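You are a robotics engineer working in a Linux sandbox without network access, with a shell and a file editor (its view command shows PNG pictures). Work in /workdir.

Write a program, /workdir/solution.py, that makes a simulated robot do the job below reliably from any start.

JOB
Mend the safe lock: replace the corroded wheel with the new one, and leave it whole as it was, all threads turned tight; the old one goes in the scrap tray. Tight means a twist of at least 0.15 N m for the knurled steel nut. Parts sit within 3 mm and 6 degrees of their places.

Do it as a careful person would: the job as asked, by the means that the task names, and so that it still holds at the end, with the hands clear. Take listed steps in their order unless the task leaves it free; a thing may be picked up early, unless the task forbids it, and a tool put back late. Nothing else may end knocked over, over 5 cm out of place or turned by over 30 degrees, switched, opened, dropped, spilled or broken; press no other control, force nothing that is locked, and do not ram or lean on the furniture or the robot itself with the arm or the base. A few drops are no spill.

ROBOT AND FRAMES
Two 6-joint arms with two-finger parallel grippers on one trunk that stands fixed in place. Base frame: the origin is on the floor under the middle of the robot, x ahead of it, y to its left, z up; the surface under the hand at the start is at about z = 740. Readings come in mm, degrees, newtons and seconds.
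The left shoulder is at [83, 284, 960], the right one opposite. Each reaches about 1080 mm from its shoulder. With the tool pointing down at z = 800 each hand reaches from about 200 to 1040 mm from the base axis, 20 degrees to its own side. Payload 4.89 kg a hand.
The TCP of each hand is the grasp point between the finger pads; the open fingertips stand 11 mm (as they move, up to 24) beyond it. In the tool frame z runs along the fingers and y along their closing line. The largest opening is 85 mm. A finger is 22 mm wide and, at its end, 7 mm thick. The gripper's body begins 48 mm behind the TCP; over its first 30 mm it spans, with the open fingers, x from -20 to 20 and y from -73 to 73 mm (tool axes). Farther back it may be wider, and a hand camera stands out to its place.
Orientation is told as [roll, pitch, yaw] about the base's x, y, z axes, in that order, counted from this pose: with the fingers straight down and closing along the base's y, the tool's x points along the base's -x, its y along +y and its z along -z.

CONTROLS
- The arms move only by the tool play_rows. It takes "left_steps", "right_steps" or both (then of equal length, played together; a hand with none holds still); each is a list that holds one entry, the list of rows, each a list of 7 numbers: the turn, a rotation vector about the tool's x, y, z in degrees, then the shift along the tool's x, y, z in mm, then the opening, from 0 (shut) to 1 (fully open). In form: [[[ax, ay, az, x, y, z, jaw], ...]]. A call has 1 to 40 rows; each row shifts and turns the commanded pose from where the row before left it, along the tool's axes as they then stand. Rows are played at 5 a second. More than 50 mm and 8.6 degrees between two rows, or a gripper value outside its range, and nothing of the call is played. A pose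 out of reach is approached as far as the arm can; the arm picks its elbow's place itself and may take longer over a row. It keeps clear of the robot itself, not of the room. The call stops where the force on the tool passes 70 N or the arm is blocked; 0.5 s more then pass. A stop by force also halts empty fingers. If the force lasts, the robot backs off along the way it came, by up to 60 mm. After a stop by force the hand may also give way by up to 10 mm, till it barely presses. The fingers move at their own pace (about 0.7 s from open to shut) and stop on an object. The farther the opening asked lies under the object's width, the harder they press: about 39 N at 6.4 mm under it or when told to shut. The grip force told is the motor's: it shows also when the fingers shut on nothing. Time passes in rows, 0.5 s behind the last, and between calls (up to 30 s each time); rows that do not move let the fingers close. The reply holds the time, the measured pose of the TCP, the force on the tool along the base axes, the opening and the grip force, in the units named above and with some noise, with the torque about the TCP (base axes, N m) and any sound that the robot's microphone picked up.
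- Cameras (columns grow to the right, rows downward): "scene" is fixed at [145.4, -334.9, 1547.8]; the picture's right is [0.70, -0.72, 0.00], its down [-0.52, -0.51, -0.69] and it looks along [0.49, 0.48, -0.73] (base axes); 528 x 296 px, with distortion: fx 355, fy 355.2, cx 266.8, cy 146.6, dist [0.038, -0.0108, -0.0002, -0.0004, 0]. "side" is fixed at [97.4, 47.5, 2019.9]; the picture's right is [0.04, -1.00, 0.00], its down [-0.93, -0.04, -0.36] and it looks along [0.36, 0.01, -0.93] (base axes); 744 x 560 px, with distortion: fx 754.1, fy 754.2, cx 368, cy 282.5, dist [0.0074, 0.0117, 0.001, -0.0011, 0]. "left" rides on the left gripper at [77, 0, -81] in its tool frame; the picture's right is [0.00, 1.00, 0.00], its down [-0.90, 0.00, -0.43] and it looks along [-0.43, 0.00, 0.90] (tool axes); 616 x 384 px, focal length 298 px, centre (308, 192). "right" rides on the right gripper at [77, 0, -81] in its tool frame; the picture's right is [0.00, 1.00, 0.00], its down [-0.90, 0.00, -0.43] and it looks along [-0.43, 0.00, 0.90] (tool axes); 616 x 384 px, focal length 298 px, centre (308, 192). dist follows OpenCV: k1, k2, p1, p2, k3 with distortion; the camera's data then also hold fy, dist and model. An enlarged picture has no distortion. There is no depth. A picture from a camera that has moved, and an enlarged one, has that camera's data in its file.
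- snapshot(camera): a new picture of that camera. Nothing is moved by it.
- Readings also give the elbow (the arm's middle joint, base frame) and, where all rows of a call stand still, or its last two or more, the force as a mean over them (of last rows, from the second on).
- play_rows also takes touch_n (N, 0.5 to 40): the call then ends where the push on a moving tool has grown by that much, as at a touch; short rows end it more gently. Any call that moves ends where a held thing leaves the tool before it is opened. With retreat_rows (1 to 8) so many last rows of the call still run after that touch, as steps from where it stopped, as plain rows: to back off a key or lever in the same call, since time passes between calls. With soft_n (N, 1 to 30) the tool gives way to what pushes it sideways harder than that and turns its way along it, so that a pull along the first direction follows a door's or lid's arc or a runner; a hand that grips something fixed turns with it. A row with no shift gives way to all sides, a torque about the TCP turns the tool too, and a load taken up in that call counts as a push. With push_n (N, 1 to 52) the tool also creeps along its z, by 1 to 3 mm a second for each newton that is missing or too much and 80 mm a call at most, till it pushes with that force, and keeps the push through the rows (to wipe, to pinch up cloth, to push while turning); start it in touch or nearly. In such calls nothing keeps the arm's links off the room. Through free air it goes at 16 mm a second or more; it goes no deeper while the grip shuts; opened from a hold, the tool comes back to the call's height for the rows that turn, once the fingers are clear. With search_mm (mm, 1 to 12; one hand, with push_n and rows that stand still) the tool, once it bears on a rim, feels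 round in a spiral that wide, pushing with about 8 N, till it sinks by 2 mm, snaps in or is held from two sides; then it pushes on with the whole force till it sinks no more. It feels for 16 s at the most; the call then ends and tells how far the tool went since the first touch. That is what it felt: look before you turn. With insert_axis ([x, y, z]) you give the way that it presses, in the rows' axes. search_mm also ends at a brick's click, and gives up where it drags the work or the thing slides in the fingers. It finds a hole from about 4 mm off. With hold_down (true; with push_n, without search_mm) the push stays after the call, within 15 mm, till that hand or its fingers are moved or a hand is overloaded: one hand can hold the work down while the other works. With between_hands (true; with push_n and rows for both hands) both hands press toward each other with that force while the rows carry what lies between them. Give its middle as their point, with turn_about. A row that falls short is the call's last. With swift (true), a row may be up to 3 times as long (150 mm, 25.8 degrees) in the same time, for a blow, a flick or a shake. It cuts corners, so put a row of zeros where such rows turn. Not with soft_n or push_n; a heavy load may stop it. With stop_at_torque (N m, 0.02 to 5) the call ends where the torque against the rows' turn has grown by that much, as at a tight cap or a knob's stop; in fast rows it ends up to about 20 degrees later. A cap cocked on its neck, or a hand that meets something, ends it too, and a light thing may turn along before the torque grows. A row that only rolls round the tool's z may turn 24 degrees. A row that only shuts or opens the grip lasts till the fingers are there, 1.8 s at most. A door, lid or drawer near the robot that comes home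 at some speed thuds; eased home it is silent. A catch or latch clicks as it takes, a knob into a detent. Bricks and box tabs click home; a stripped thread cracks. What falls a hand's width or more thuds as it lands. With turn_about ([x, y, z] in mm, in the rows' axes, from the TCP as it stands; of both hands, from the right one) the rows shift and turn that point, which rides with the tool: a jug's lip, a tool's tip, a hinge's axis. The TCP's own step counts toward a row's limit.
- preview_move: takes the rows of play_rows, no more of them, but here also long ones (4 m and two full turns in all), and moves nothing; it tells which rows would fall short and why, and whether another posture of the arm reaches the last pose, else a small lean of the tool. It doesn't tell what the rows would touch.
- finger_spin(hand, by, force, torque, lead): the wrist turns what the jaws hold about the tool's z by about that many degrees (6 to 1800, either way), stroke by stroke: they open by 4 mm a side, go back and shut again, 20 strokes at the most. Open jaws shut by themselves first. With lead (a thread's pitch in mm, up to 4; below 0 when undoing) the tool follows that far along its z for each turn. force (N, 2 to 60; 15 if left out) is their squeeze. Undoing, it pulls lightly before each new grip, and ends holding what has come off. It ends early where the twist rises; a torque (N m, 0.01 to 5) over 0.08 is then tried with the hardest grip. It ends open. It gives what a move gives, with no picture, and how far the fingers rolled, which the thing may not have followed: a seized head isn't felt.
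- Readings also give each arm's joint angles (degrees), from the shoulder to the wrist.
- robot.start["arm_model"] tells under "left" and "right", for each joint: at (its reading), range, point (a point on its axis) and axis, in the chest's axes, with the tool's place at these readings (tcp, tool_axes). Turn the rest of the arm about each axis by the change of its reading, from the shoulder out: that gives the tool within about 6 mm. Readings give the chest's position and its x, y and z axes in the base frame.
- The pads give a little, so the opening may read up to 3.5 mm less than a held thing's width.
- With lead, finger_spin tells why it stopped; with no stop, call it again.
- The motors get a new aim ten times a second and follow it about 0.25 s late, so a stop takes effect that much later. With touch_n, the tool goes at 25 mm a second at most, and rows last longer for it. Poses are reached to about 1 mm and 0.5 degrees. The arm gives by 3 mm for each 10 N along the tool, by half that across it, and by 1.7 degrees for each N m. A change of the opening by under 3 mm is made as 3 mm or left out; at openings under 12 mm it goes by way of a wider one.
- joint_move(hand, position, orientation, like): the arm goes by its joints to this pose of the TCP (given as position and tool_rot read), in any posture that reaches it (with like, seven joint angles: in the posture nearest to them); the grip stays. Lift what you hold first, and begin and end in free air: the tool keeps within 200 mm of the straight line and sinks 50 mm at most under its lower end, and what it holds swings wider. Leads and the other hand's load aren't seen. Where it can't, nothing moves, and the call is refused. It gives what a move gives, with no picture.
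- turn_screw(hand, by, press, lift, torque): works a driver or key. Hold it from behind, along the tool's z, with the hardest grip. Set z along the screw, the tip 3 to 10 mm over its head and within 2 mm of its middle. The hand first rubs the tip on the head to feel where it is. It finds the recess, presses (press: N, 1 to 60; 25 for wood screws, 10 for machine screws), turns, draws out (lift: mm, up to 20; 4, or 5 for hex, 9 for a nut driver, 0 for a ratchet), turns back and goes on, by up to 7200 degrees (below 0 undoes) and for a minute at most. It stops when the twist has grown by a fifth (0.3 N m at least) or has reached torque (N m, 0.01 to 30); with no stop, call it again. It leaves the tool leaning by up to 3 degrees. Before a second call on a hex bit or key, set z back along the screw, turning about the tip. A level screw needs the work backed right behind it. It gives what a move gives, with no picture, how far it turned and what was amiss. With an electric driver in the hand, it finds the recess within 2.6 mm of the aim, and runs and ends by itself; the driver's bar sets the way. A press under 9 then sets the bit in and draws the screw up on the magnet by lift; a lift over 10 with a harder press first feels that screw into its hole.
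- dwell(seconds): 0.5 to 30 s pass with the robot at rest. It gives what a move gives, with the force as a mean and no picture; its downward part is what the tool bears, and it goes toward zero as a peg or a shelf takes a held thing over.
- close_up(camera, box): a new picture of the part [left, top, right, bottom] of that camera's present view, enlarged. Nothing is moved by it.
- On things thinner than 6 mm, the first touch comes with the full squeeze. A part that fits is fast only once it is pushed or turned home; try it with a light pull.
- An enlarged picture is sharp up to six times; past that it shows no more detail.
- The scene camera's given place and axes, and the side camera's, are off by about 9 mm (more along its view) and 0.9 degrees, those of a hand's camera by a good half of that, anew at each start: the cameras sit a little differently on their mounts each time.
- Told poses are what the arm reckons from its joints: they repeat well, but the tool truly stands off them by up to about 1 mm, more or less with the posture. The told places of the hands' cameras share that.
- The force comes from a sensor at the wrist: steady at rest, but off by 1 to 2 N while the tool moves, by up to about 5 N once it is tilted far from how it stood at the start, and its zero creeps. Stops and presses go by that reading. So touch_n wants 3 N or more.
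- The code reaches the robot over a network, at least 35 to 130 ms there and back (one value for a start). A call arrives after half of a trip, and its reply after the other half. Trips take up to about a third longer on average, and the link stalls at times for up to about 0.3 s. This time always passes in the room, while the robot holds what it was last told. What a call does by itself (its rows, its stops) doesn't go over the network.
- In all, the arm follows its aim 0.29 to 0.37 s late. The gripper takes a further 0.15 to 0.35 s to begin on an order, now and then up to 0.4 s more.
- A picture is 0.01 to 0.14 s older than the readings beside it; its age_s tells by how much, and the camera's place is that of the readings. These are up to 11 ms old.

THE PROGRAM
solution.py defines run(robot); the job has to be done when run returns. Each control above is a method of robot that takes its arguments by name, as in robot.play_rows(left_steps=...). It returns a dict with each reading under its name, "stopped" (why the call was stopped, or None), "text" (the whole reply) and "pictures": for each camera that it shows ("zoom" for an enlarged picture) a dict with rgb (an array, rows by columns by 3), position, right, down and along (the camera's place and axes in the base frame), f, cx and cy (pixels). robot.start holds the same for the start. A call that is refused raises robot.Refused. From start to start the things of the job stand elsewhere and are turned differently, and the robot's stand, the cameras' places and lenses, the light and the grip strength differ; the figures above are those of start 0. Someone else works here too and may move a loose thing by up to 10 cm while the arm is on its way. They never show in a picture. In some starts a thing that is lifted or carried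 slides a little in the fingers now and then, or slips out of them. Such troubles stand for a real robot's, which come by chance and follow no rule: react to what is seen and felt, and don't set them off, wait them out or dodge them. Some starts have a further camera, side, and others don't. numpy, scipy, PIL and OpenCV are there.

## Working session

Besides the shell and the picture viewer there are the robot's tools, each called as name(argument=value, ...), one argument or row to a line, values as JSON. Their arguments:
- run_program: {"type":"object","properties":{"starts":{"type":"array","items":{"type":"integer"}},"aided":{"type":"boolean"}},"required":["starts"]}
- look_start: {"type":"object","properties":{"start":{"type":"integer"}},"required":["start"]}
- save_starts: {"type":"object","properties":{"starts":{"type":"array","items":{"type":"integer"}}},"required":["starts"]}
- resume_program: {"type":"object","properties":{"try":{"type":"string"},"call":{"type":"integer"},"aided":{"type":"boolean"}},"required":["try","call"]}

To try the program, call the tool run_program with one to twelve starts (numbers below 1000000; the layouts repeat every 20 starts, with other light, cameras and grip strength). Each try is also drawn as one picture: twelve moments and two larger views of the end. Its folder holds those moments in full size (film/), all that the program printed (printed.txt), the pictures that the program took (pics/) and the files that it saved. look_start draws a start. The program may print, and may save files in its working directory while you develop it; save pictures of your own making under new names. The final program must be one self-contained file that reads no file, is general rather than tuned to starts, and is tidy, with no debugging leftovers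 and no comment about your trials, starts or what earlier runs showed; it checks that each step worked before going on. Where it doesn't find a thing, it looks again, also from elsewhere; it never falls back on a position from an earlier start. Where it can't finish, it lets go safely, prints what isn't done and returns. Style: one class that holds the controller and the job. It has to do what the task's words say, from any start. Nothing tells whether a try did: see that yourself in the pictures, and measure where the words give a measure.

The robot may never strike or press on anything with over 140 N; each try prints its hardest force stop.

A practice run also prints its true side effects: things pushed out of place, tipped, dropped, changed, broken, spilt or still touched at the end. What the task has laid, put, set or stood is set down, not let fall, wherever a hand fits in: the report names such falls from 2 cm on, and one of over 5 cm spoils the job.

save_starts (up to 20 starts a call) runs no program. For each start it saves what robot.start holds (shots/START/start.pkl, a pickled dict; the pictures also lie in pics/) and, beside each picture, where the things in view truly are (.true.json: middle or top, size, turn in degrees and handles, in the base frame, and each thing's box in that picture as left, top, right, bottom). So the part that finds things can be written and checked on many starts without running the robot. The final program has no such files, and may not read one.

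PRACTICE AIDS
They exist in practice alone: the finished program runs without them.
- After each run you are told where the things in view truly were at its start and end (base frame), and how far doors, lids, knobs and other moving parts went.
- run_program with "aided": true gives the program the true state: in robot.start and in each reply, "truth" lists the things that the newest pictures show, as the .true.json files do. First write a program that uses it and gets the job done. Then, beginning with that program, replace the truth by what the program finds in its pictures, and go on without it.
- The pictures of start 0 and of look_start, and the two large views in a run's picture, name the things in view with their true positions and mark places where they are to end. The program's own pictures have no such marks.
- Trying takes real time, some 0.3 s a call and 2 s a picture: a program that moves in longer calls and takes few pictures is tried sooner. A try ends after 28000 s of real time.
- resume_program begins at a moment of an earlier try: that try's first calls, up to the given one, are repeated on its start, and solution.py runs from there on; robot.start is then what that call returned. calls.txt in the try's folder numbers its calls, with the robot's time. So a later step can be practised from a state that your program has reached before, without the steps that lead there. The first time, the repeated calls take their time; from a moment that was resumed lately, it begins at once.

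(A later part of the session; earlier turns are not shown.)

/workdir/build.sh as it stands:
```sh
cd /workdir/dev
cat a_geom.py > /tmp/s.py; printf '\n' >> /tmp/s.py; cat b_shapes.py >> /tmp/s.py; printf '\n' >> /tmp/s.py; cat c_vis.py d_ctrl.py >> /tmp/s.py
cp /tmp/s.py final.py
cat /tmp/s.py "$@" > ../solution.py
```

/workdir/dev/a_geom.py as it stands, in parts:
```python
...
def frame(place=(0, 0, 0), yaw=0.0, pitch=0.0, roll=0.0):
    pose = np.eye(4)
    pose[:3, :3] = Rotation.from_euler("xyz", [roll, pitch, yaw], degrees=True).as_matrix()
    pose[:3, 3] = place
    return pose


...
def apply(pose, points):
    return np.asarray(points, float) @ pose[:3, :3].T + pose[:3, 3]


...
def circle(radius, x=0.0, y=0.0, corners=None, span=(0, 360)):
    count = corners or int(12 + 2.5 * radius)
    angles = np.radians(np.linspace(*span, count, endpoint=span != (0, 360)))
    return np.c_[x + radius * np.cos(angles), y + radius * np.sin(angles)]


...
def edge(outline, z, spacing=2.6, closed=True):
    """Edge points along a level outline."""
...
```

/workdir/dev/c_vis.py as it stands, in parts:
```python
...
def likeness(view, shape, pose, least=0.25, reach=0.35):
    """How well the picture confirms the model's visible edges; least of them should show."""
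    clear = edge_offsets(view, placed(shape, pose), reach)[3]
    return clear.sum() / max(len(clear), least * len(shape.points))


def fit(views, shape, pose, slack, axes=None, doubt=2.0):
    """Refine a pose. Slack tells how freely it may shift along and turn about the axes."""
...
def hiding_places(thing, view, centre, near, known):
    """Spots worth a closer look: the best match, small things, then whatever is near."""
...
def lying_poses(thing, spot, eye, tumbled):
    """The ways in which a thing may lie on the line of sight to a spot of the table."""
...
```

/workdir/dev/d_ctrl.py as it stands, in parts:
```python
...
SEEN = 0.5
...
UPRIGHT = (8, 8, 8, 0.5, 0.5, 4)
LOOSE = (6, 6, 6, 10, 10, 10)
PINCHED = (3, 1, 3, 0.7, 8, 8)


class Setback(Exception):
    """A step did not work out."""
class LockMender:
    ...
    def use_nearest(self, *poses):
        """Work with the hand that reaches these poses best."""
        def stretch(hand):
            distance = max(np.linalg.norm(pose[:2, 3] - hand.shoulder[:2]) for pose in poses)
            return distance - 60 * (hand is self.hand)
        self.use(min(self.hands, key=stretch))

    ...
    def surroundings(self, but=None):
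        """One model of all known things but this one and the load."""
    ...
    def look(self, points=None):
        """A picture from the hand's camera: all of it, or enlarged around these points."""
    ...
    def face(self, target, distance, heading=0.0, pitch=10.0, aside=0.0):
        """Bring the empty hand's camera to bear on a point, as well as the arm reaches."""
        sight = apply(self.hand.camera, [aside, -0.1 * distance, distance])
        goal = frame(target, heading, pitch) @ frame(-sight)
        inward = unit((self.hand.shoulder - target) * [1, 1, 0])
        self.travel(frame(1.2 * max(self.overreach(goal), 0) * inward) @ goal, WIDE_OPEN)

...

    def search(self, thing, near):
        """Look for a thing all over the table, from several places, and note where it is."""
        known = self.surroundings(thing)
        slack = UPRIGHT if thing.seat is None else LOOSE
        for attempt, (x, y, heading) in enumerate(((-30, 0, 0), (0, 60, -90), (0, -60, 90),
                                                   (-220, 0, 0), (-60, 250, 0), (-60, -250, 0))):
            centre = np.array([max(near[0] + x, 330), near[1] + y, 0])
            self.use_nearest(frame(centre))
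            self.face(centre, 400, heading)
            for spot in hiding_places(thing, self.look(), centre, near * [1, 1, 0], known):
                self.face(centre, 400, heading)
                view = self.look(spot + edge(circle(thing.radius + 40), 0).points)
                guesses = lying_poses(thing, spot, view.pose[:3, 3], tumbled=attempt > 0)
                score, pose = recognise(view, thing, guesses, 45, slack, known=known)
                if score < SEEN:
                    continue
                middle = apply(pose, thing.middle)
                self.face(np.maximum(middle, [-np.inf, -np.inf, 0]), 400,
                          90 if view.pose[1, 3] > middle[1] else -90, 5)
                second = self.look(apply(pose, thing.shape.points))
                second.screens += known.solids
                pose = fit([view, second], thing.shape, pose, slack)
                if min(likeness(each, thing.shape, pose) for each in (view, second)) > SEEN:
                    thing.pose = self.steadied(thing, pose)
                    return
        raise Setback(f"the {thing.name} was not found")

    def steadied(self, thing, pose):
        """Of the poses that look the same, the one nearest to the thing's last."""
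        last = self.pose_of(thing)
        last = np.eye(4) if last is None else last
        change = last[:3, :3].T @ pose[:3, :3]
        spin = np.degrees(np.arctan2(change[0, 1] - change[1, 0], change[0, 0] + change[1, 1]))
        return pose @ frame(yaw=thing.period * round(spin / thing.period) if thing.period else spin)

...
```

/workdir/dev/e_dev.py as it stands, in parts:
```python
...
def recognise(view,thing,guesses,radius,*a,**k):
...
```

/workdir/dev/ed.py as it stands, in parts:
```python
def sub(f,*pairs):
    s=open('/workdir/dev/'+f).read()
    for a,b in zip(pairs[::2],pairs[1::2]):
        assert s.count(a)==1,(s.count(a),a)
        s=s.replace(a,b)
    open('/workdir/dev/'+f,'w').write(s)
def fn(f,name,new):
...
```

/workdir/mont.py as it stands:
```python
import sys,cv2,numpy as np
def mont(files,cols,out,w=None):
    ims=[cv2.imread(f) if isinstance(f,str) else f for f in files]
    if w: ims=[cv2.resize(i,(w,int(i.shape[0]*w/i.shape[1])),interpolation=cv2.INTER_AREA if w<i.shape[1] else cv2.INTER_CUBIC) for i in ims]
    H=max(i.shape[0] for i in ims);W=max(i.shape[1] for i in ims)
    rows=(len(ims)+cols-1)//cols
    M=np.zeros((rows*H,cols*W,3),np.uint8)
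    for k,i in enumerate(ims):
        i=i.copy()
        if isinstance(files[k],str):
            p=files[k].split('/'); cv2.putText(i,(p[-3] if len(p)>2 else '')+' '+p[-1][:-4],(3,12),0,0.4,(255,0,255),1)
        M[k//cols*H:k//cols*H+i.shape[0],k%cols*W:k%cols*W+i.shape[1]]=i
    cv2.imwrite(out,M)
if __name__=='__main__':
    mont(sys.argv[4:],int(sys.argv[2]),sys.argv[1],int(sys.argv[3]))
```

```bash
cd /workdir && sed -n '421,$p' dev/d_ctrl.py; cat dev/e_dev.py; cat rv.py; cat dev/ed.py
```

```text
                    self.move(self.hand.aim @ frame([0, 0, 1.3 + width / 100]))
                return width
        raise Setback(f"the {part.name} could not be approached")

    def grip(self, part, width):
        self.jaws(0)
        if not width - 4 < self.reading("gripper_width") < width + 2:
            self.jaws(width + 9)
            part.misses += 1
            raise Setback(f"the fingers missed the {part.name}")

    def take_up(self, part):
        self.held = np.linalg.inv(self.tool()) @ self.pose_of(part)
        self.set_seated(part, False)
        self.load, part.misses = part, 0

    def pick(self, part):
        """Take a part from wherever it is, and see how it sits in the fingers."""
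        width = self.approach(part)
        x, y, height = step_between(self.lock.pose @ part.seat, self.pose_of(part))[:3]
        on_guide = np.hypot(x, y) < 3 and height < part.rise
        if on_guide and part.threaded and height < THREAD_LENGTH:
            self.unscrew(part, height)
        else:
            self.grip(part, width)
        self.take_up(part)
        if self.lift(part.rise - height + 5 if on_guide else 12, 4, touch_n=9):
            raise Setback(f"the {part.name} does not come free")
        self.update(part)

    def set_down(self, part, goal):
        """Lower the load till it rests with the hand at about the goal, and let go."""
        self.travel(raised(goal, 30))
        self.lift(-20, 4, touch_n=4)
        touched = self.move(raised(goal, -9), pace=1.5, touch_n=4)
        if not touched or self.tool()[2, 3] > goal[2, 3] + 13:
            self.lift(25)
            return False
        self.lift(0.7)
        self.let_go(self.reading("gripper_width").item() + 10)
        self.lift(25)
        return True

    def resting_grasps(self, part, spot):
        """Hand poses that rest the load on a spot, as near to upright as the wrist can turn it."""
        axis = self.held[:3, 2]
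        pitch = -np.degrees(np.arctan2(axis[0], axis[2]))
        if abs(pitch) < 30:
            facing = yaw_of(self.lock.pose) - yaw_of(frame(pitch=pitch) @ self.held)
            headings = [facing + turn for turn in (0, 45, -45, 90, -90)]
        else:
            pitch += 360 * (pitch < -150)
            aside = -70 if pitch > 0 else 110
            headings = [self.bearing(spot) + self.hand.sign * (aside + turn) for turn in (-20, 15)]
            while not -40 < pitch < 100 and not (part.notch and pitch > 0):
                pitch -= 90 * np.sign(pitch)
        for heading in headings:
            turn = frame(yaw=heading, pitch=min(pitch, 75))
            lowest = apply(turn @ self.held, part.shape.points)[:, 2].min()
            pose = moved_to(turn, spot - [*apply(turn @ self.held, part.middle)[:2], lowest])
            if self.can_reach(pose):
                yield pose

    def set_aside(self, part):
        """Set the load down on a bare spot near the lock."""
        obstacles = self.surroundings().points
        distances = np.linalg.norm(self.spots[:, None, :2] - obstacles[::3, :2], axis=2)
        room = np.minimum(self.room, (distances - 0.45 * obstacles[::3, 2]).min(1))
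        away = np.linalg.norm(self.spots - self.lock.pose[:3, 3], axis=1)
        tried = []
        for index in np.argsort(away + 20 * np.maximum(part.radius + 35 - room, 0))[:300]:
            spot = self.spots[index]
            if len(tried) == 3 or any(np.linalg.norm(spot - other) < 90 for other in tried):
                continue
            goals = [goal for goal in self.resting_grasps(part, spot)
                     if not self.crowding(raised(goal, -10), 65, obstacles)]
            if goals and self.set_down(part, goals[0]):
                return
            tried += [spot] * bool(goals)
        raise Setback(f"there is no room to set the {part.name} down")

    # ------------------------------------------------------------ fitting

    def feed(self, part, depth, heading=None):
        """Lower the load onto its guide till it is no more than depth above its seat."""
        def goal():
            seat = self.lock.pose @ part.seat
            if heading is not None:
                seat = frame(seat[:3, 3], heading + yaw_of(self.held))
            return seat @ np.linalg.inv(self.held)

        self.travel(raised(goal(), part.rise + 8))
        for _ in range(4):
            if not (self.update(self.lock) and self.update(part)):
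                raise Setback(f"the lock or the {part.name} over it could not be made out")
            self.move(raised(goal(), part.rise + 2))
            self.lift(-part.rise - 5, 3 if part is self.cover else 1.5, touch_n=5)
            for options in ({"push_n": 7}, {"push_n": 7, "search_mm": 2}):
                if self.tool()[2, 3] > goal()[2, 3] + depth:
                    self.play([self.hand.aim] * 8, **options)
            if self.tool()[2, 3] <= goal()[2, 3] + depth:
                return
            self.lift(goal()[2, 3] + part.rise + 8 - self.hand.aim[2, 3], 3)
        raise Setback(f"the {part.name} does not go onto its seat")

    def stroke(self, turn, lead=0.0, pace=23.0, **options):
        """Roll the hand about its own axis; a turn above 0 is the way that undoes a nut."""
        shares = np.linspace(0, 1, 2 + int(abs(turn) / pace))[1:]
        poses = [self.hand.aim @ frame([0, 0, lead * share * turn / 360], share * turn)
                 for share in shares]
        return self.play(poses, **options)

    def rewind(self, nut, winding):
        """Open the fingers, centre them on the nut and roll the wrist back for a stroke."""
        self.let_go(nut.width + 8)
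        self.move(moved_to(self.hand.aim, (nut.pose @ nut.grip)[:3, 3]))
        self.stroke(winding - self.winding(self.hand.aim))

    def is_fast(self):
        """Pull lightly at the nut in the fingers to feel whether its thread holds it."""
        height, pulled = self.tool()[2, 3], 0
        while pulled < 8 and (pulled < 2 or self.reading("contact_force")[2] > -3.5):
            self.play([raised(self.hand.aim, 1)] * 2)
            pulled += 1
            if self.tool()[2, 3] > height + 1.8:
                return False
        self.lift(-pulled)
        return True

    def unscrew(self, nut, height):
        """Undo a nut that stands so high over its seat, till it is loose in the fingers."""
        nut.pose = self.pose_of(nut)
        self.set_seated(nut, False)
        advance = PITCH * WRIST_SWING / 180
        for strokes in range(1, 16):
            self.rewind(nut, -WRIST_SWING)
            self.grip(nut, nut.width)
            self.stroke(2 * WRIST_SWING, lead=PITCH)
            if height + strokes * advance > THREAD_LENGTH - 2.5 and not self.is_fast():
                nut.pose = self.tool() @ np.linalg.inv(nut.grip)
                return
            if height + strokes * advance < THREAD_LENGTH:
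                nut.pose = raised(nut.pose, advance)
        raise Setback("a nut does not come off its thread")

    def start_thread(self, nut):
        """Turn the held nut about its stud, under a light push, till the thread takes it."""
        stud = (self.lock.pose @ nut.seat)[:3, 3]
        for _ in range(4):
            self.feed(nut, THREAD_LENGTH + 1.2, self.bearing(stud) + WRIST_SWING - 3)
            axis = self.hand.aim @ self.held
            self.play([axis @ frame(yaw=-8 * row) @ np.linalg.inv(self.held)
                       for row in range(1, 41)], push_n=5)
            if self.is_fast():
                return
            self.lift(8)
        raise Setback("a nut does not take its thread")

    def tighten(self, nut):
        """Run a started nut down and turn it tight."""
        self.let_go(nut.width + 8)
        nut.pose = frame(nut.pose[:3, 3])
        seat = (self.lock.pose @ nut.seat)[2, 3]
        for _ in range(12):
            self.rewind(nut, WRIST_SWING)
            self.grip(nut, nut.width)
            nut.pose = raised(nut.pose, max(-PITCH * WRIST_SWING / 180, seat - nut.pose[2, 3]))
            if self.stroke(-2 * WRIST_SWING, lead=PITCH, pace=15, stop_at_torque=0.1):
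                break
        for _ in range(3):
            self.rewind(nut, 60)
            reply = self.call("finger_spin", hand=self.hand.side, by=180, force=30, torque=TIGHT,
                              lead=PITCH)
            self.let_go(nut.width + 8)
            if "rose to the torque" in reply["text"]:
                return
        raise Setback("a nut does not come tight")

    # ------------------------------------------------------------ the steps of the job

    def take_out(self, part):
        self.use_nearest(self.lock.pose, self.pose_of(part))
        self.pick(part)
        self.set_aside(part)

    def pick_upright(self, part, goal):
        """Take a part by its top, turning it on the table first where that is needed."""
        for _ in range(6):
            self.use_nearest(goal, self.pose_of(part))
            self.pick(part)
            there = goal @ np.linalg.inv(self.held)
            crowded = self.crowding(there, part.width + 4, self.surroundings().points) > 12
            awkward = part.period and (crowded or not self.can_reach(there))
            if tilt_of(self.held) < 6 and not awkward:
                return
            self.set_aside(part)
        raise Setback(f"the {part.name} could not be turned upright")

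    def scrap(self, part):
        self.use_nearest(self.tray.pose, self.pose_of(part))
        self.locate(self.tray)
        floor = apply(self.tray.pose, [0, 0, TRAY_FLOOR])
        self.pick_upright(part, frame(floor, yaw_of(self.lock.pose)))
        goal = next(self.resting_grasps(part, floor))
        self.travel(raised(goal, 45))
        if not self.update(self.tray):
            raise Setback("the scrap tray is no longer where it was")
        if not self.set_down(part, goal) or not self.lies_in_tray(part):
            raise Setback(f"the {part.name} did not come to lie in the tray")

    def lies_in_tray(self, part):
        self.locate(self.tray)
        return self.update(part) and np.abs(step_between(self.tray.pose, part.pose)[:3]).max() < 30

    def put_in(self, part):
        seat = self.lock.pose @ part.seat
        self.pick_upright(part, seat)
        if part.threaded:
            self.start_thread(part)
            self.tighten(part)
        else:
            self.feed(part, 1.8)
            self.let_go(part.width + 8)
        self.set_seated(part, True)
        self.lift(25)
        if not self.sits_right(part):
            raise Setback(f"the {part.name} does not sit right")

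    def persist(self, step, part):
        """Do a step; after a setback put the load down, look again and start it anew."""
        for attempt in range(ATTEMPTS):
            try:
                if attempt:
                    self.recover()
                    self.locate(self.lock)
                return step(part)
            except Setback as setback:
                if attempt == ATTEMPTS - 1:
                    raise
                print(f"Starting the step anew: {setback}.")

    def recover(self):
        """Leave the hand empty and clear of the work."""
        if self.load and self.lift(10, 2, touch_n=9):
            self.lift(-3)
            self.let_go(self.load.width + 8)
        if self.load:
            self.set_aside(self.load)
        self.jaws(min(self.reading("gripper_width").item() + 6, WIDE_OPEN))
        self.lift(20)

    def find_bolt_side(self):
        """Shut, the lock looks the same from two sides; open, it shows which is which."""
        self.face(apply(self.lock.pose, self.lock.middle), 200, pitch=0)
        view = self.look(apply(self.lock.pose, self.lock.shape.points))
        about = frame(yaw=180)
        same, turned = (recognise(view, self.lock, [pose], 12, LEVEL)[0]
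                        for pose in (self.lock.pose, self.lock.pose @ about))
        if turned > max(same, SEEN):
            self.lock.pose, self.cover.pose = self.lock.pose @ about, self.cover.pose @ about

    def is_corroded(self, wheel):
        self.locate(self.lock)
        pose = self.pose_of(wheel)
        return tint_of(self.look(apply(pose, wheel.patch)), wheel.patch, pose) == "rust"

    def mend(self):
        self.survey()
        removed = [*self.nuts, self.cover, self.arm, self.cam]
        for part in removed:
            self.persist(self.take_out, part)
            if part is self.cover:
                self.find_bolt_side()
        for wheel in self.wheels:
            if self.is_corroded(wheel):
                break
            self.persist(self.take_out, wheel)
            removed.append(wheel)
        else:
            raise Setback("no wheel looks corroded")
        wheel.name, wheel.tint = "corroded wheel", "rust"
        self.spare.seat, self.spare.rise = wheel.seat, wheel.rise
        self.persist(self.scrap, wheel)
        for part in (self.spare, *reversed(removed)):
            self.persist(self.put_in, part)

    def run(self):
        try:
            self.mend()
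            self.rest()
            print("The lock is mended and shut, and the corroded wheel lies in the scrap tray.")
        except Setback as setback:
            print(f"The job is not done: {setback}.")
            self.recover()
            self.rest()


def run(robot):
    LockMender(robot).run()


# ======================= development only =======================
import pickle, time, traceback, functools, os
def log(*a):
    with open("log.txt","a") as f: f.write(" ".join(map(str,a))+"\n")
def ps(P):
    if P is None: return 'None'
    r,p,y=Rotation.from_matrix(P[:3,:3]).as_euler('xyz',degrees=True)
    return '[%.1f %.1f %.1f|r%.1f p%.1f y%.1f]'%(*P[:3,3],r,p,y)
def brief(a):
    if isinstance(a,SimpleNamespace): return getattr(a,'name',getattr(a,'side','ns'))
    if isinstance(a,np.ndarray): return ps(a) if a.shape==(4,4) else str(np.round(a,1)) if a.size<7 else 'arr'
    return '%.1f'%a if isinstance(a,float) else str(a)
_recognise=recognise
def recognise(view,thing,guesses,radius,*a,**k):
    t=time.process_time(); s,P=_recognise(view,thing,guesses,radius,*a,**k)
    log('      rec #%d'%view.n,thing.name,'%.2f'%s,ps(P),'n=%d %.1fs'%(len(guesses),time.process_time()-t))
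    im=np.ascontiguousarray(view.rgb[:,:,::-1].astype(np.uint8))
    if P is not None:
        p,_,_,c=edge_offsets(view,placed(thing.shape,P),.35)
        for q,w in zip(project(view,p),c): cv2.circle(im,(int(q[0]*16),int(q[1]*16)),16,(0,255,0) if w>.4 else (255,0,255),-1,cv2.LINE_AA,4)
    cv2.putText(im,'%d %s %.2f'%(view.n,thing.name,s),(4,22),0,.7,(0,255,255),2); cv2.imwrite('r%03d.jpg'%view.n,im)
    return s,P
class Dev(LockMender):
    n=0; calls=0; depth=0
    def call(s,control,**k):
        r=super().call(control,**k); s.calls+=1
        if control not in('snapshot','close_up'):
            l=s.readings;h=s.hand.side
            log('        c%d'%s.calls,*[f'{a}={len(b[0]) if "steps" in a else b}'.replace('_steps','') for a,b in k.items() if a!='hand'],'t%.0f'%l['time_s'],ps(s.tool()),'F',*l[h+'_contact_force'],'Tz',l[h+'_ft_torque'][2],'w',l[h+'_gripper_width'],l[h+'_grip_force'],
                *[x.replace('the force on the tool changed by as much','TOUCH')[:75] for x in r['text'].split('chest axes')[1].split('\n')[1:]])
        return r
    def look(s,points=None):
        v=super().look(points); s.n+=1; v.n=s.n
        pickle.dump(dict(rgb=v.rgb.astype(np.uint8),told=v.told,pose=v.pose,focal=v.focal,centre=v.centre,screens=v.screens,tool=s.tool(),hand=s.hand.side,table=s.hand.table,truth=s.readings.get('truth')),open('v%03d.pkl'%s.n,'wb'))
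        return v
    def save(s):
        d={k:v for k,v in s.__dict__.items() if k not in('robot','readings')}
        pickle.dump(d,open('state%d.pkl'%s.calls,'wb')); log('STATE',s.calls)
    def calibrate(s):
        r=super().calibrate(); log('CAL',s.hand.side,np.round(step_between(np.eye(4),s.hand.mount),2),'table %.2f'%s.hand.table,ps(s.lock.pose)); return r
    def update(s,t):
        r=super().update(t)
        if t is s.load: log('      held',ps(s.held))
        return r
_fm=fit_mount
def fit_mount(*a):
    r=_fm(*a); log('      mount',np.round(step_between(np.eye(4),r[0]),2),ps(r[1])); return r
def traced(name):
    f=getattr(Dev,name)
    def g(s,*a,**k):
        log(' '*s.depth+name.upper(),*map(brief,a)); s.depth+=1
        try:
            r=f(s,*a,**k)
            if r is not None: log(' '*s.depth+name,'->',brief(r))
            return r
        except Setback as e:
            if not hasattr(e,'told'): e.told=1; log('!!! SETBACK',name,e)
            raise
        finally: s.depth-=1
    setattr(Dev,name,g)
for _n in 'search locate sits_right approach pick set_down set_aside feed is_fast unscrew start_thread tighten take_out pick_upright scrap put_in recover is_corroded'.split():
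    if hasattr(Dev,_n): traced(_n)
def run(robot):
    t=time.time()
    try: Dev(robot).run()
    except Exception: log(traceback.format_exc()); print(traceback.format_exc()[-600:])
    log('END real %.0f cpu %.0f'%(time.time()-t,time.process_time()))
import sys,glob,pickle,os,cv2,numpy as np
from mont import mont
ims=[]
for a in sys.argv[1:]:
    d,ns=a.split(':')
    for n in ns.split(','):
        f=f'runs/{d}/r{int(n):03d}.jpg'
        if os.path.exists(f): im=cv2.imread(f)
        else:
            im=np.ascontiguousarray(pickle.load(open(f'runs/{d}/v{int(n):03d}.pkl','rb'))['rgb'][:,:,::-1]); cv2.putText(im,n,(4,22),0,.7,(0,255,255),2)
        ims.append(im)
mont(ims,min(3,len(ims)),'pics/m.png',520 if len(ims)>4 else 616)
def sub(f,*pairs):
    s=open('/workdir/dev/'+f).read()
    for a,b in zip(pairs[::2],pairs[1::2]):
        assert s.count(a)==1,(s.count(a),a)
        s=s.replace(a,b)
    open('/workdir/dev/'+f,'w').write(s)
def fn(f,name,new):
    import re
    s=open('/workdir/dev/'+f).read()
    m=re.search(r'^( *)def '+name+r'\(',s,re.M); ind=m.group(1)
    e=re.compile(r'^ {0,%d}(def |class |# -|[A-Z_]+ =)'%len(ind),re.M).search(s,m.end())
    end=e.start() if e else len(s)
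    old=s[m.start():end]; tail=old[len(old.rstrip('\n')):]
    s=s[:m.start()]+(new.strip('\n')+tail if new.strip() else '')+s[end:]
    open('/workdir/dev/'+f,'w').write(s)
```

run_program(
  starts=[0,4,8,1,2,3],
  aided=true,
)

```text
start 0: the program ran to its end; ended at 386 s after 164 calls; force stops 0; side effects: none; picture: runs/010_start0/film.png
truly, at the start (base frame, mm): wheel middle [512.0, 248.0, 761.0], turned -107.0 degrees; safe lock cover middle [635.0, 20.0, 784.0], turned -90.0 degrees; knurled steel nut middle [662.0, 62.0, 809.0], turned -90.0 degrees; knurled steel nut middle [608.0, -22.0, 809.0], turned -90.0 degrees; scrap top [546.0, -200.0, 744.0], turned -65.0 degrees; scrap tray middle [546.0, -200.0, 752.0], turned -65.0 degrees; safe lock parts board middle [596.0, 301.0, 748.0], turned -107.0 degrees; safe lock plate middle [635.0, 20.0, 775.0], turned -90.0 degrees; safe lock leaflet middle [865.0, 20.0, 873.0], turned -90.0 degrees
truly, at the end (base frame, mm): wheel middle [512.0, 248.0, 761.0], turned -107.0 degrees; safe lock cover middle [635.0, 20.0, 784.0], turned -90.0 degrees; knurled steel nut middle [662.0, 62.0, 809.0], turned -90.0 degrees; knurled steel nut middle [608.0, -22.0, 809.0], turned -90.0 degrees; scrap top [546.0, -200.0, 744.0], turned -65.0 degrees; safe lock parts board middle [596.0, 301.0, 748.0], turned -107.0 degrees; scrap tray middle [546.0, -200.0, 752.0], turned -65.0 degrees
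The job is not done: the lock was not found.

start 4: the program ran to its end; ended at 453 s after 185 calls; force stops 0; side effects: none; picture: runs/010_start4/film.png
truly, at the start (base frame, mm): wheel middle [493.0, 208.0, 761.0], turned -82.0 degrees; safe lock cover middle [635.0, 20.0, 784.0], turned -90.0 degrees; knurled steel nut middle [662.0, 62.0, 809.0], turned -90.0 degrees; knurled steel nut middle [608.0, -22.0, 809.0], turned -90.0 degrees; scrap top [638.0, -196.0, 744.0], turned -123.0 degrees; scrap tray middle [638.0, -196.0, 752.0], turned -123.0 degrees; safe lock plate middle [635.0, 20.0, 775.0], turned -90.0 degrees; safe lock parts board middle [547.0, 291.0, 748.0], turned -82.0 degrees; safe lock leaflet middle [867.0, 37.0, 873.0], turned -86.0 degrees
truly, at the end (base frame, mm): wheel middle [493.0, 208.0, 761.0], turned -82.0 degrees; safe lock cover middle [635.0, 20.0, 784.0], turned -90.0 degrees; knurled steel nut middle [662.0, 62.0, 809.0], turned -90.0 degrees; knurled steel nut middle [608.0, -22.0, 809.0], turned -90.0 degrees; scrap top [638.0, -196.0, 744.0], turned -123.0 degrees; safe lock parts board middle [547.0, 291.0, 748.0], turned -82.0 degrees; scrap tray middle [638.0, -196.0, 752.0], turned -123.0 degrees
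The job is not done: the lock was not found.

start 8: the program ran to its end; ended at 312 s after 136 calls; force stops 0; side effects: none; picture: runs/010_start8/film.png
truly, at the start (base frame, mm): wheel middle [592.0, 167.0, 761.0], turned -91.0 degrees; safe lock cover middle [735.0, -30.0, 784.0], turned -90.0 degrees; knurled steel nut middle [762.0, 12.0, 809.0], turned -90.0 degrees; knurled steel nut middle [708.0, -72.0, 809.0], turned -90.0 degrees; scrap top [673.0, -242.0, 744.0], turned -123.0 degrees; safe lock parts board middle [659.0, 241.0, 748.0], turned -91.0 degrees; scrap tray middle [673.0, -242.0, 752.0], turned -123.0 degrees; safe lock plate middle [735.0, -30.0, 775.0], turned -90.0 degrees
truly, at the end (base frame, mm): wheel middle [592.0, 167.0, 761.0], turned -91.0 degrees; safe lock cover middle [735.0, -30.0, 784.0], turned -90.0 degrees; knurled steel nut middle [762.0, 12.0, 809.0], turned -90.0 degrees; knurled steel nut middle [708.0, -72.0, 809.0], turned -90.0 degrees; scrap top [673.0, -242.0, 744.0], turned -123.0 degrees; safe lock parts board middle [659.0, 241.0, 748.0], turned -91.0 degrees; scrap tray middle [673.0, -242.0, 752.0], turned -123.0 degrees
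The job is not done: the lock was not found.

start 1: the program ran to its end; ended at 257 s after 122 calls; force stops 0; side effects: none; picture: runs/010_start1/film.png
truly, at the start (base frame, mm): wheel middle [573.0, 139.0, 761.0], turned -102.0 degrees; safe lock cover middle [735.0, -80.0, 784.0], turned -90.0 degrees; knurled steel nut middle [762.0, -38.0, 809.0], turned -90.0 degrees; knurled steel nut middle [708.0, -122.0, 809.0], turned -90.0 degrees; scrap top [734.0, -285.0, 744.0], turned -58.0 degrees; scrap tray middle [734.0, -285.0, 752.0], turned -58.0 degrees; safe lock parts board middle [652.0, 199.0, 748.0], turned -102.0 degrees; safe lock plate middle [735.0, -80.0, 775.0], turned -90.0 degrees
truly, at the end (base frame, mm): wheel middle [573.0, 139.0, 761.0], turned -102.0 degrees; safe lock cover middle [735.0, -80.0, 784.0], turned -90.0 degrees; knurled steel nut middle [762.0, -38.0, 809.0], turned -90.0 degrees; knurled steel nut middle [708.0, -122.0, 809.0], turned -90.0 degrees; scrap top [734.0, -285.0, 744.0], turned -58.0 degrees; scrap tray middle [734.0, -285.0, 752.0], turned -58.0 degrees; safe lock parts board middle [652.0, 199.0, 748.0], turned -102.0 degrees
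The job is not done: the lock was not found.

start 2: the program ran to its end; ended at 311 s after 137 calls; force stops 0; side effects: none; picture: runs/010_start2/film.png
truly, at the start (base frame, mm): wheel middle [541.0, 236.0, 761.0], turned -89.0 degrees; safe lock cover middle [685.0, 70.0, 784.0], turned -90.0 degrees; knurled steel nut middle [712.0, 112.0, 809.0], turned -90.0 degrees; knurled steel nut middle [658.0, 28.0, 809.0], turned -90.0 degrees; scrap top [675.0, -123.0, 744.0], turned -127.0 degrees; safe lock parts board middle [605.0, 313.0, 748.0], turned -89.0 degrees; scrap tray middle [675.0, -123.0, 752.0], turned -127.0 degrees; safe lock leaflet middle [897.0, 112.0, 873.0], turned -86.0 degrees; safe lock plate middle [685.0, 70.0, 775.0], turned -90.0 degrees
truly, at the end (base frame, mm): wheel middle [541.0, 236.0, 761.0], turned -89.0 degrees; safe lock cover middle [685.0, 70.0, 784.0], turned -90.0 degrees; knurled steel nut middle [712.0, 112.0, 809.0], turned -90.0 degrees; knurled steel nut middle [658.0, 28.0, 809.0], turned -90.0 degrees; scrap top [675.0, -123.0, 744.0], turned -127.0 degrees; safe lock parts board middle [605.0, 313.0, 748.0], turned -89.0 degrees; scrap tray middle [675.0, -123.0, 752.0], turned -127.0 degrees
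The job is not done: the lock was not found.

start 3: the program ran to its end; ended at 296 s after 133 calls; force stops 0; side effects: none; picture: runs/010_start3/film.png
truly, at the start (base frame, mm): wheel middle [587.0, 176.0, 761.0], turned -92.0 degrees; safe lock cover middle [735.0, -30.0, 784.0], turned -90.0 degrees; knurled steel nut middle [762.0, 12.0, 809.0], turned -90.0 degrees; knurled steel nut middle [708.0, -72.0, 809.0], turned -90.0 degrees; scrap top [721.0, -190.0, 744.0], turned -110.0 degrees; safe lock parts board middle [655.0, 248.0, 748.0], turned -92.0 degrees; scrap tray middle [721.0, -190.0, 752.0], turned -110.0 degrees; safe lock plate middle [735.0, -30.0, 775.0], turned -90.0 degrees
truly, at the end (base frame, mm): wheel middle [587.0, 176.0, 761.0], turned -92.0 degrees; safe lock cover middle [735.0, -30.0, 784.0], turned -90.0 degrees; knurled steel nut middle [762.0, 12.0, 809.0], turned -90.0 degrees; knurled steel nut middle [708.0, -72.0, 809.0], turned -90.0 degrees; scrap top [721.0, -190.0, 744.0], turned -110.0 degrees; safe lock parts board middle [655.0, 248.0, 748.0], turned -92.0 degrees; scrap tray middle [721.0, -190.0, 752.0], turned -110.0 degrees
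The job is not done: the lock was not found.
```

```bash
cd /workdir && head -40 runs/010_start0/log.txt; python rv.py 010_start0:1,2,3,4,5,6
```

```text
        c1 left=7 t2 [559.9 420.0 319.9|r-0.1 p0.0 y0.0] F 0.2 -0.3 0.6 Tz 0.02 w 85.3 0.1
SEARCH lock [620.   0.   0.]
        c2 right=13 t6 [583.1 0.8 303.0|r-0.1 p9.9 y0.0] F 0.4 -0.1 0.1 Tz 0.03 w 85.3 0.0
      rec #2 lock 0.68 [629.6 17.7 9.3|r-0.3 p0.4 y-0.1] n=90 1.3s
        c5 right=16 t12 [630.5 51.2 346.1|r-0.1 p4.8 y-89.9] F -0.1 -0.1 -0.3 Tz -0.01 w 85.3 0.1
        c7 right=16 t16 [583.3 0.5 302.5|r0.0 p10.2 y0.0] F 0.2 0.3 -0.2 Tz 0.02 w 85.3 0.0
      rec #4 lock 0.67 [629.5 17.5 9.7|r-0.4 p0.3 y-0.1] n=90 1.2s
        c9 right=16 t21 [630.6 51.1 346.6|r0.0 p5.1 y-90.0] F -0.6 0.1 -0.3 Tz -0.02 w 85.3 0.1
        c11 right=16 t26 [583.4 0.7 302.9|r0.1 p9.9 y0.1] F 0.8 -0.1 -0.1 Tz 0.03 w 85.3 0.0
      rec #6 lock 0.64 [629.5 17.5 9.6|r-0.5 p0.4 y0.0] n=90 1.2s
        c13 right=16 t31 [630.5 50.8 346.5|r0.1 p5.1 y-90.1] F -0.1 -0.1 -0.5 Tz 0.0 w 85.3 0.0
        c15 right=16 t35 [583.1 0.6 302.5|r0.0 p10.1 y-0.1] F 0.3 0.3 0.0 Tz 0.03 w 85.3 0.1
      rec #8 lock 0.64 [629.3 17.5 9.5|r-0.4 p0.3 y0.1] n=90 1.2s
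        c17 right=16 t40 [630.5 51.2 346.0|r0.2 p5.0 y-89.7] F -0.4 0.0 -0.5 Tz -0.01 w 85.3 0.1
        c19 right=16 t45 [583.3 0.7 302.8|r-0.1 p10.1 y-0.2] F 0.2 -0.2 -0.2 Tz 0.03 w 85.3 0.0
      rec #10 lock 0.27 [629.4 4.1 11.0|r0.3 p0.0 y0.2] n=90 1.2s
      rec #11 lock 0.15 [628.6 -28.4 -1.7|r-0.3 p-1.1 y23.5] n=90 1.2s
      rec #12 lock 0.64 [629.6 17.4 9.4|r-0.5 p0.4 y-0.1] n=90 1.3s
        c23 right=16 t53 [630.5 51.4 346.1|r0.2 p4.9 y-89.8] F -0.1 0.1 -0.2 Tz -0.01 w 85.3 0.2
        c25 right=16 t57 [583.1 0.5 302.5|r-0.1 p10.1 y-0.1] F 0.5 0.1 0.2 Tz 0.03 w 85.3 0.1
      rec #14 lock 0.23 [629.2 38.0 10.3|r-0.5 p-0.1 y-0.2] n=90 1.2s
      rec #15 lock 0.21 [653.3 18.0 5.2|r-0.3 p0.7 y179.7] n=90 1.2s
      rec #16 lock 0.13 [619.0 -146.5 12.5|r-0.1 p-1.2 y25.0] n=90 1.2s
      rec #17 lock 0.18 [796.6 -86.5 -7.7|r-0.4 p1.7 y83.2] n=90 1.2s
      rec #18 lock 0.23 [541.3 -182.8 6.8|r-0.5 p0.4 y24.8] n=90 1.2s
        c31 right=19 t68 [559.4 -419.1 319.9|r0.0 p0.0 y0.0] F 0.1 0.2 0.1 Tz 0.0 w 85.3 0.1
        c32 left=17 t72 [620.3 67.4 302.8|r0.2 p10.0 y-90.1] F -0.1 0.2 0.1 Tz 0.0 w 85.3 0.0
      rec #20 lock 0.71 [637.5 20.5 -0.8|r-0.2 p0.0 y0.5] n=90 1.2s
        c35 left=28 t81 [636.8 -13.5 335.6|r-0.0 p5.0 y90.1] F 0.0 -0.4 0.2 Tz 0.0 w 85.3 0.2
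        c37 left=28 t87 [620.4 68.0 303.1|r0.0 p10.0 y-90.1] F -0.1 0.0 0.2 Tz 0.01 w 85.3 0.0
      rec #22 lock 0.72 [637.8 20.8 -0.7|r-0.1 p-0.2 y0.5] n=90 1.2s
        c39 left=28 t95 [637.3 -12.5 336.1|r0.2 p4.9 y90.1] F 0.3 -0.2 0.4 Tz 0.01 w 85.3 0.1
        c41 left=28 t102 [620.6 67.7 302.9|r0.0 p9.9 y-89.9] F -0.1 0.0 0.5 Tz 0.01 w 85.3 0.1
      rec #24 lock 0.70 [637.8 20.7 -0.4|r-0.1 p-0.1 y0.5] n=90 1.2s
        c43 left=28 t109 [637.6 -13.7 336.7|r-0.1 p4.9 y90.2] F 0.0 0.1 0.3 Tz 0.01 w 85.3 0.1
        c45 left=28 t116 [621.0 67.8 303.3|r0.1 p9.9 y-90.1] F -0.1 -0.3 -0.1 Tz 0.01 w 85.3 0.0
      rec #26 lock 0.72 [637.6 20.9 -0.4|r-0.1 p-0.1 y0.5] n=90 1.2s
        c47 left=28 t124 [637.7 -12.7 336.5|r-0.2 p5.0 y89.9] F -0.3 -0.8 0.3 Tz 0.02 w 85.3 0.0
        c49 left=28 t130 [620.2 67.8 302.7|r0.2 p10.2 y-90.0] F 0.0 0.2 0.0 Tz 0.03 w 85.3 0.0
      rec #28 lock 0.28 [638.0 -1.3 1.1|r-0.1 p-0.3 y0.3] n=90 1.2s
```

View /workdir/pics/m.png

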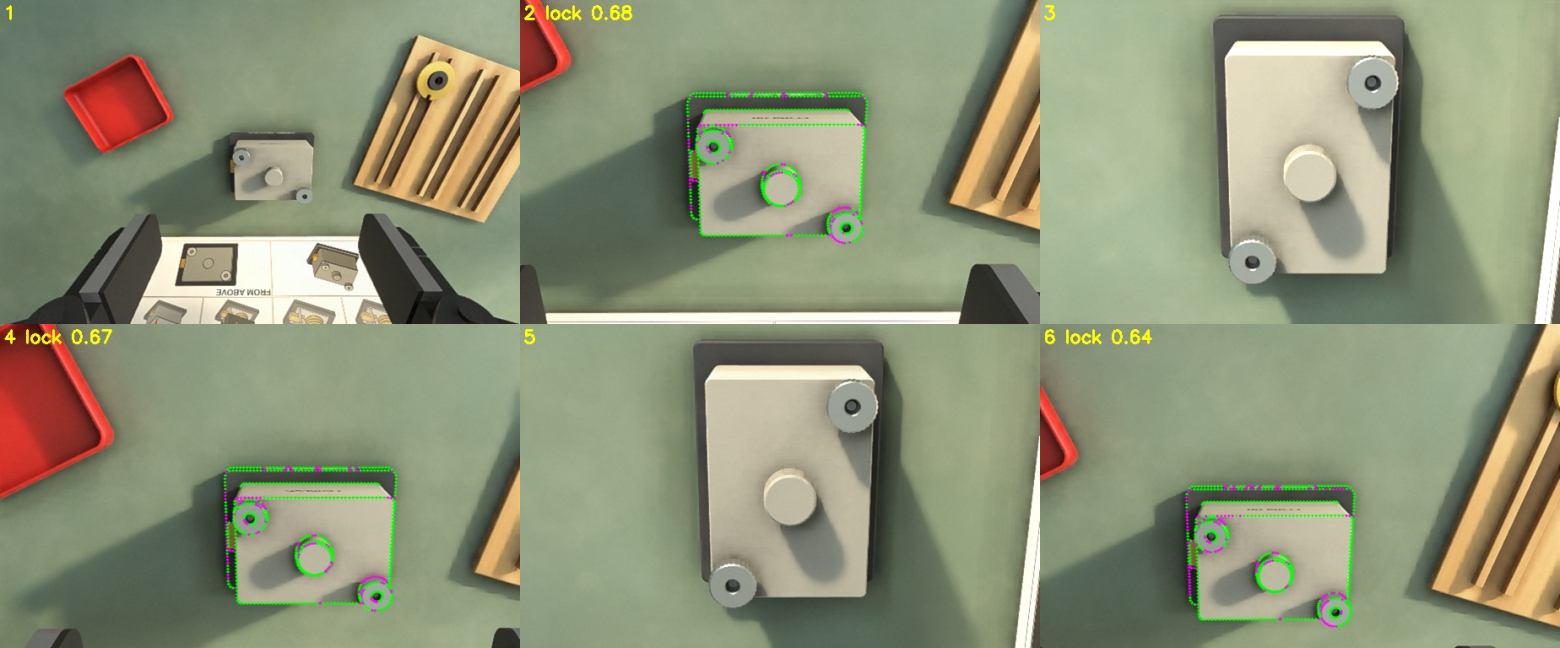

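```bash
cd /workdir/dev && cat > /tmp/e.py <<'EOF'
import sys; sys.path.insert(0,'/workdir/dev')
from ed import *
fn('d_ctrl.py','search','''
    def search(self, thing, near):
        """Look for a thing all over the table, from several places, and note where it is."""
        known = self.surroundings(thing)
        slack = UPRIGHT if thing.seat is None else LOOSE
        for attempt, (x, y, heading) in enumerate(VANTAGES):
            centre = np.array([max(near[0] + x, 330), near[1] + y, 0])
            self.use_nearest(frame(centre))
            self.face(centre, 400, heading)
            for spot in hiding_places(thing, self.look(), centre, near * [1, 1, 0], known):
                self.face(centre, 400, heading)
                view = self.look(spot + edge(circle(thing.radius + 40), 0).points)
                guesses = lying_poses(thing, spot, view.pose[:3, 3], tumbled=attempt > 0)
                score, pose = recognise(view, thing, guesses, 45, slack, known=known)
                if score > SEEN and thing is not self.lock:
                    score, pose = self.cross_check(thing, pose, view, slack, known)
                if score > SEEN:
                    thing.pose = self.steadied(thing, pose)
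                    return
        raise Setback(f"the {thing.name} was not found")

    def cross_check(self, thing, pose, view, slack, known):
        """Look at a find from another side; its likeness and pose by both pictures."""
        middle = np.maximum(apply(pose, thing.middle), [-np.inf, -np.inf, 0])
        self.face(middle, 400, 90 if view.pose[1, 3] > middle[1] else -90, 5)
        second = self.look(apply(pose, thing.shape.points))
        second.screens += known.solids
        pose = fit([view, second], thing.shape, pose, slack)
        if apply(pose, thing.shape.points)[:, 2].min() < -5:
            return 0.0, None
        return min(likeness(each, thing.shape, pose) for each in (view, second)), pose
''')
sub('d_ctrl.py','PINCHED = (3, 1, 3, 0.7, 8, 8)\n','PINCHED = (3, 1, 3, 0.7, 8, 8)\nVANTAGES = ((-30, 0, 0), (0, 60, -90), (0, -60, 90), (-220, 0, 0), (-60, 250, 0), (-60, -250, 0))\n')
EOF
python /tmp/e.py && cd .. && sh build.sh e_dev.py && python -c "import solution"
```

```text
(no output)
```

run_program(
  starts=[0,4,8,1,2,3],
  aided=true,
)

```text
start 0: the program ran to its end; ended at 1606 s after 817 calls; force stops 0; side effects: none; picture: runs/011_start0/film.png
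truly, at the start (base frame, mm): wheel middle [512.0, 248.0, 761.0], turned -107.0 degrees; safe lock cover middle [635.0, 20.0, 784.0], turned -90.0 degrees; knurled steel nut middle [662.0, 62.0, 809.0], turned -90.0 degrees; knurled steel nut middle [608.0, -22.0, 809.0], turned -90.0 degrees; scrap top [546.0, -200.0, 744.0], turned -65.0 degrees; scrap tray middle [546.0, -200.0, 752.0], turned -65.0 degrees; safe lock parts board middle [596.0, 301.0, 748.0], turned -107.0 degrees; safe lock plate middle [635.0, 20.0, 775.0], turned -90.0 degrees; safe lock leaflet middle [865.0, 20.0, 873.0], turned -90.0 degrees
truly, at the end (base frame, mm): wheel middle [630.0, 32.0, 777.0], turned -86.0 degrees; safe lock cover middle [632.0, 17.0, 784.0], turned -87.0 degrees; knurled steel nut middle [656.0, 61.0, 809.0], turned 16.0 degrees; knurled steel nut middle [514.0, 20.0, 746.0], turned -104.0 degrees; corroded wheel middle [547.0, -200.0, 748.0], turned -90.0 degrees; scrap top [546.0, -200.0, 744.0], turned -65.0 degrees; safe lock parts board middle [596.0, 301.0, 748.0], turned -107.0 degrees; scrap tray middle [546.0, -200.0, 752.0], turned -65.0 degrees
Starting the step anew: the scrap tray is no longer where it was.
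Starting the step anew: the scrap tray is no longer where it was.
Starting the step anew: the scrap tray is no longer where it was.
Starting the step anew: the nut does not sit right.
Starting the step anew: the nut does not sit right.
Starting the step anew: the nut does not come free.
Starting the step anew: the nut does not come free.
Starting the step anew: the nut does not sit right.
Starting the step anew: the nut does not come free.
Starting the step anew: the nut does not come free.
The job is not done: the nut does not sit right.

start 4: the program ran to its end; ended at 1336 s after 672 calls; force stops 0; side effects: none; picture: runs/011_start4/film.png
truly, at the start (base frame, mm): wheel middle [493.0, 208.0, 761.0], turned -82.0 degrees; safe lock cover middle [635.0, 20.0, 784.0], turned -90.0 degrees; knurled steel nut middle [662.0, 62.0, 809.0], turned -90.0 degrees; knurled steel nut middle [608.0, -22.0, 809.0], turned -90.0 degrees; scrap top [638.0, -196.0, 744.0], turned -123.0 degrees; scrap tray middle [638.0, -196.0, 752.0], turned -123.0 degrees; safe lock plate middle [635.0, 20.0, 775.0], turned -90.0 degrees; safe lock parts board middle [547.0, 291.0, 748.0], turned -82.0 degrees; safe lock leaflet middle [867.0, 37.0, 873.0], turned -86.0 degrees
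truly, at the end (base frame, mm): wheel middle [633.0, 33.0, 777.0], turned -91.0 degrees; safe lock cover middle [634.0, 19.0, 784.0], turned -90.0 degrees; knurled steel nut middle [661.0, 61.0, 809.0], turned 110.0 degrees; knurled steel nut middle [606.0, -23.0, 809.0], turned 123.0 degrees; corroded wheel middle [638.0, -196.0, 748.0], turned -90.0 degrees; scrap top [638.0, -196.0, 744.0], turned -123.0 degrees; safe lock parts board middle [547.0, 291.0, 748.0], turned -82.0 degrees; scrap tray middle [638.0, -196.0, 752.0], turned -123.0 degrees
Starting the step anew: the nut does not sit right.
Starting the step anew: the nut does not sit right.
The lock is mended and shut, and the corroded wheel lies in the scrap tray.

start 8: the program ran to its end; ended at 1118 s after 563 calls; force stops 0; side effects: none; picture: runs/011_start8/film.png
truly, at the start (base frame, mm): wheel middle [592.0, 167.0, 761.0], turned -91.0 degrees; safe lock cover middle [735.0, -30.0, 784.0], turned -90.0 degrees; knurled steel nut middle [762.0, 12.0, 809.0], turned -90.0 degrees; knurled steel nut middle [708.0, -72.0, 809.0], turned -90.0 degrees; scrap top [673.0, -242.0, 744.0], turned -123.0 degrees; safe lock parts board middle [659.0, 241.0, 748.0], turned -91.0 degrees; scrap tray middle [673.0, -242.0, 752.0], turned -123.0 degrees; safe lock plate middle [735.0, -30.0, 775.0], turned -90.0 degrees
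truly, at the end (base frame, mm): wheel middle [734.0, -15.0, 777.0], turned -90.0 degrees; safe lock cover middle [734.0, -29.0, 784.0], turned -90.0 degrees; knurled steel nut middle [761.0, 13.0, 809.0], turned 117.0 degrees; knurled steel nut middle [707.0, -71.0, 809.0], turned 18.0 degrees; corroded wheel middle [673.0, -242.0, 748.0], turned -90.0 degrees; scrap top [673.0, -242.0, 744.0], turned -123.0 degrees; safe lock parts board middle [659.0, 241.0, 748.0], turned -91.0 degrees; scrap tray middle [673.0, -242.0, 752.0], turned -123.0 degrees
Starting the step anew: the nut does not sit right.
The lock is mended and shut, and the corroded wheel lies in the scrap tray.

start 1: the program ran to its end; ended at 1524 s after 796 calls; force stops 0; side effects: none; picture: runs/011_start1/film.png
truly, at the start (base frame, mm): wheel middle [573.0, 139.0, 761.0], turned -102.0 degrees; safe lock cover middle [735.0, -80.0, 784.0], turned -90.0 degrees; knurled steel nut middle [762.0, -38.0, 809.0], turned -90.0 degrees; knurled steel nut middle [708.0, -122.0, 809.0], turned -90.0 degrees; scrap top [734.0, -285.0, 744.0], turned -58.0 degrees; scrap tray middle [734.0, -285.0, 752.0], turned -58.0 degrees; safe lock parts board middle [652.0, 199.0, 748.0], turned -102.0 degrees; safe lock plate middle [735.0, -80.0, 775.0], turned -90.0 degrees
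truly, at the end (base frame, mm): wheel middle [729.0, -68.0, 777.0], turned -86.0 degrees; safe lock cover middle [730.0, -82.0, 784.0], turned -87.0 degrees; knurled steel nut middle [755.0, -38.0, 809.0], turned -45.0 degrees; knurled steel nut middle [614.0, -80.0, 746.0], turned -158.0 degrees; corroded wheel middle [733.0, -285.0, 748.0], turned -90.0 degrees; scrap top [734.0, -285.0, 744.0], turned -58.0 degrees; scrap tray middle [734.0, -285.0, 752.0], turned -58.0 degrees; safe lock parts board middle [652.0, 199.0, 748.0], turned -102.0 degrees
Starting the step anew: a nut does not come tight.
Starting the step anew: the nut does not come free.
Starting the step anew: the nut does not come free.
Starting the step anew: a nut does not come tight.
Starting the step anew: the nut does not come free.
Starting the step anew: a nut does not come tight.
Starting the step anew: a nut does not come tight.
The job is not done: the nut does not come free.

start 2: the program ran to its end; ended at 2165 s after 994 calls; force stops 0; side effects: none; picture: runs/011_start2/film.png
truly, at the start (base frame, mm): wheel middle [541.0, 236.0, 761.0], turned -89.0 degrees; safe lock cover middle [685.0, 70.0, 784.0], turned -90.0 degrees; knurled steel nut middle [712.0, 112.0, 809.0], turned -90.0 degrees; knurled steel nut middle [658.0, 28.0, 809.0], turned -90.0 degrees; scrap top [675.0, -123.0, 744.0], turned -127.0 degrees; safe lock parts board middle [605.0, 313.0, 748.0], turned -89.0 degrees; scrap tray middle [675.0, -123.0, 752.0], turned -127.0 degrees; safe lock leaflet middle [897.0, 112.0, 873.0], turned -86.0 degrees; safe lock plate middle [685.0, 70.0, 775.0], turned -90.0 degrees
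truly, at the end (base frame, mm): wheel middle [684.0, 81.0, 777.0], turned -92.0 degrees; safe lock cover middle [683.0, 66.0, 784.0], turned -92.0 degrees; knurled steel nut middle [712.0, 108.0, 809.0], turned -169.0 degrees; knurled steel nut middle [655.0, 26.0, 809.0], turned -135.0 degrees; corroded wheel middle [674.0, -124.0, 748.0], turned -90.0 degrees; scrap top [675.0, -123.0, 744.0], turned -127.0 degrees; safe lock parts board middle [605.0, 313.0, 748.0], turned -89.0 degrees; scrap tray middle [675.0, -123.0, 752.0], turned -127.0 degrees
Starting the step anew: the nut slipped out of the fingers.
Starting the step anew: a nut does not come tight.
Starting the step anew: a nut does not come tight.
Starting the step anew: the nut slipped out of the fingers.
Starting the step anew: the nut does not sit right.
Starting the step anew: the nut does not sit right.
The lock is mended and shut, and the corroded wheel lies in the scrap tray.

start 3: the program ran to its end; ended at 3138 s after 1554 calls; force stops 0; side effects: none; picture: runs/011_start3/film.png
truly, at the start (base frame, mm): wheel middle [587.0, 176.0, 761.0], turned -92.0 degrees; safe lock cover middle [735.0, -30.0, 784.0], turned -90.0 degrees; knurled steel nut middle [762.0, 12.0, 809.0], turned -90.0 degrees; knurled steel nut middle [708.0, -72.0, 809.0], turned -90.0 degrees; scrap top [721.0, -190.0, 744.0], turned -110.0 degrees; safe lock parts board middle [655.0, 248.0, 748.0], turned -92.0 degrees; scrap tray middle [721.0, -190.0, 752.0], turned -110.0 degrees; safe lock plate middle [735.0, -30.0, 775.0], turned -90.0 degrees
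truly, at the end (base frame, mm): wheel middle [722.0, -20.0, 777.0], turned -93.0 degrees; safe lock cover middle [721.0, -34.0, 784.0], turned -93.0 degrees; knurled steel nut middle [750.0, 6.0, 809.0], turned -79.0 degrees; knurled steel nut middle [691.0, -74.0, 809.0], turned -47.0 degrees; corroded wheel middle [722.0, -190.0, 748.0], turned -90.0 degrees; scrap top [721.0, -190.0, 744.0], turned -110.0 degrees; safe lock parts board middle [655.0, 248.0, 748.0], turned -92.0 degrees; scrap tray middle [721.0, -190.0, 752.0], turned -110.0 degrees
Starting the step anew: the nut does not sit right.
Starting the step anew: the nut does not sit right.
Starting the step anew: the nut does not come free.
Starting the step anew: the nut does not come free.
Starting the step anew: the nut does not sit right.
Starting the step anew: the nut does not sit right.
Starting the step anew: the nut does not sit right.
Starting the step anew: the nut does not sit right.
Starting the step anew: the nut does not sit right.
Starting the step anew: the nut does not come free.
Starting the step anew: the nut does not sit right.
Starting the step anew: the nut does not sit right.
The job is not done: the nut does not sit right.
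```

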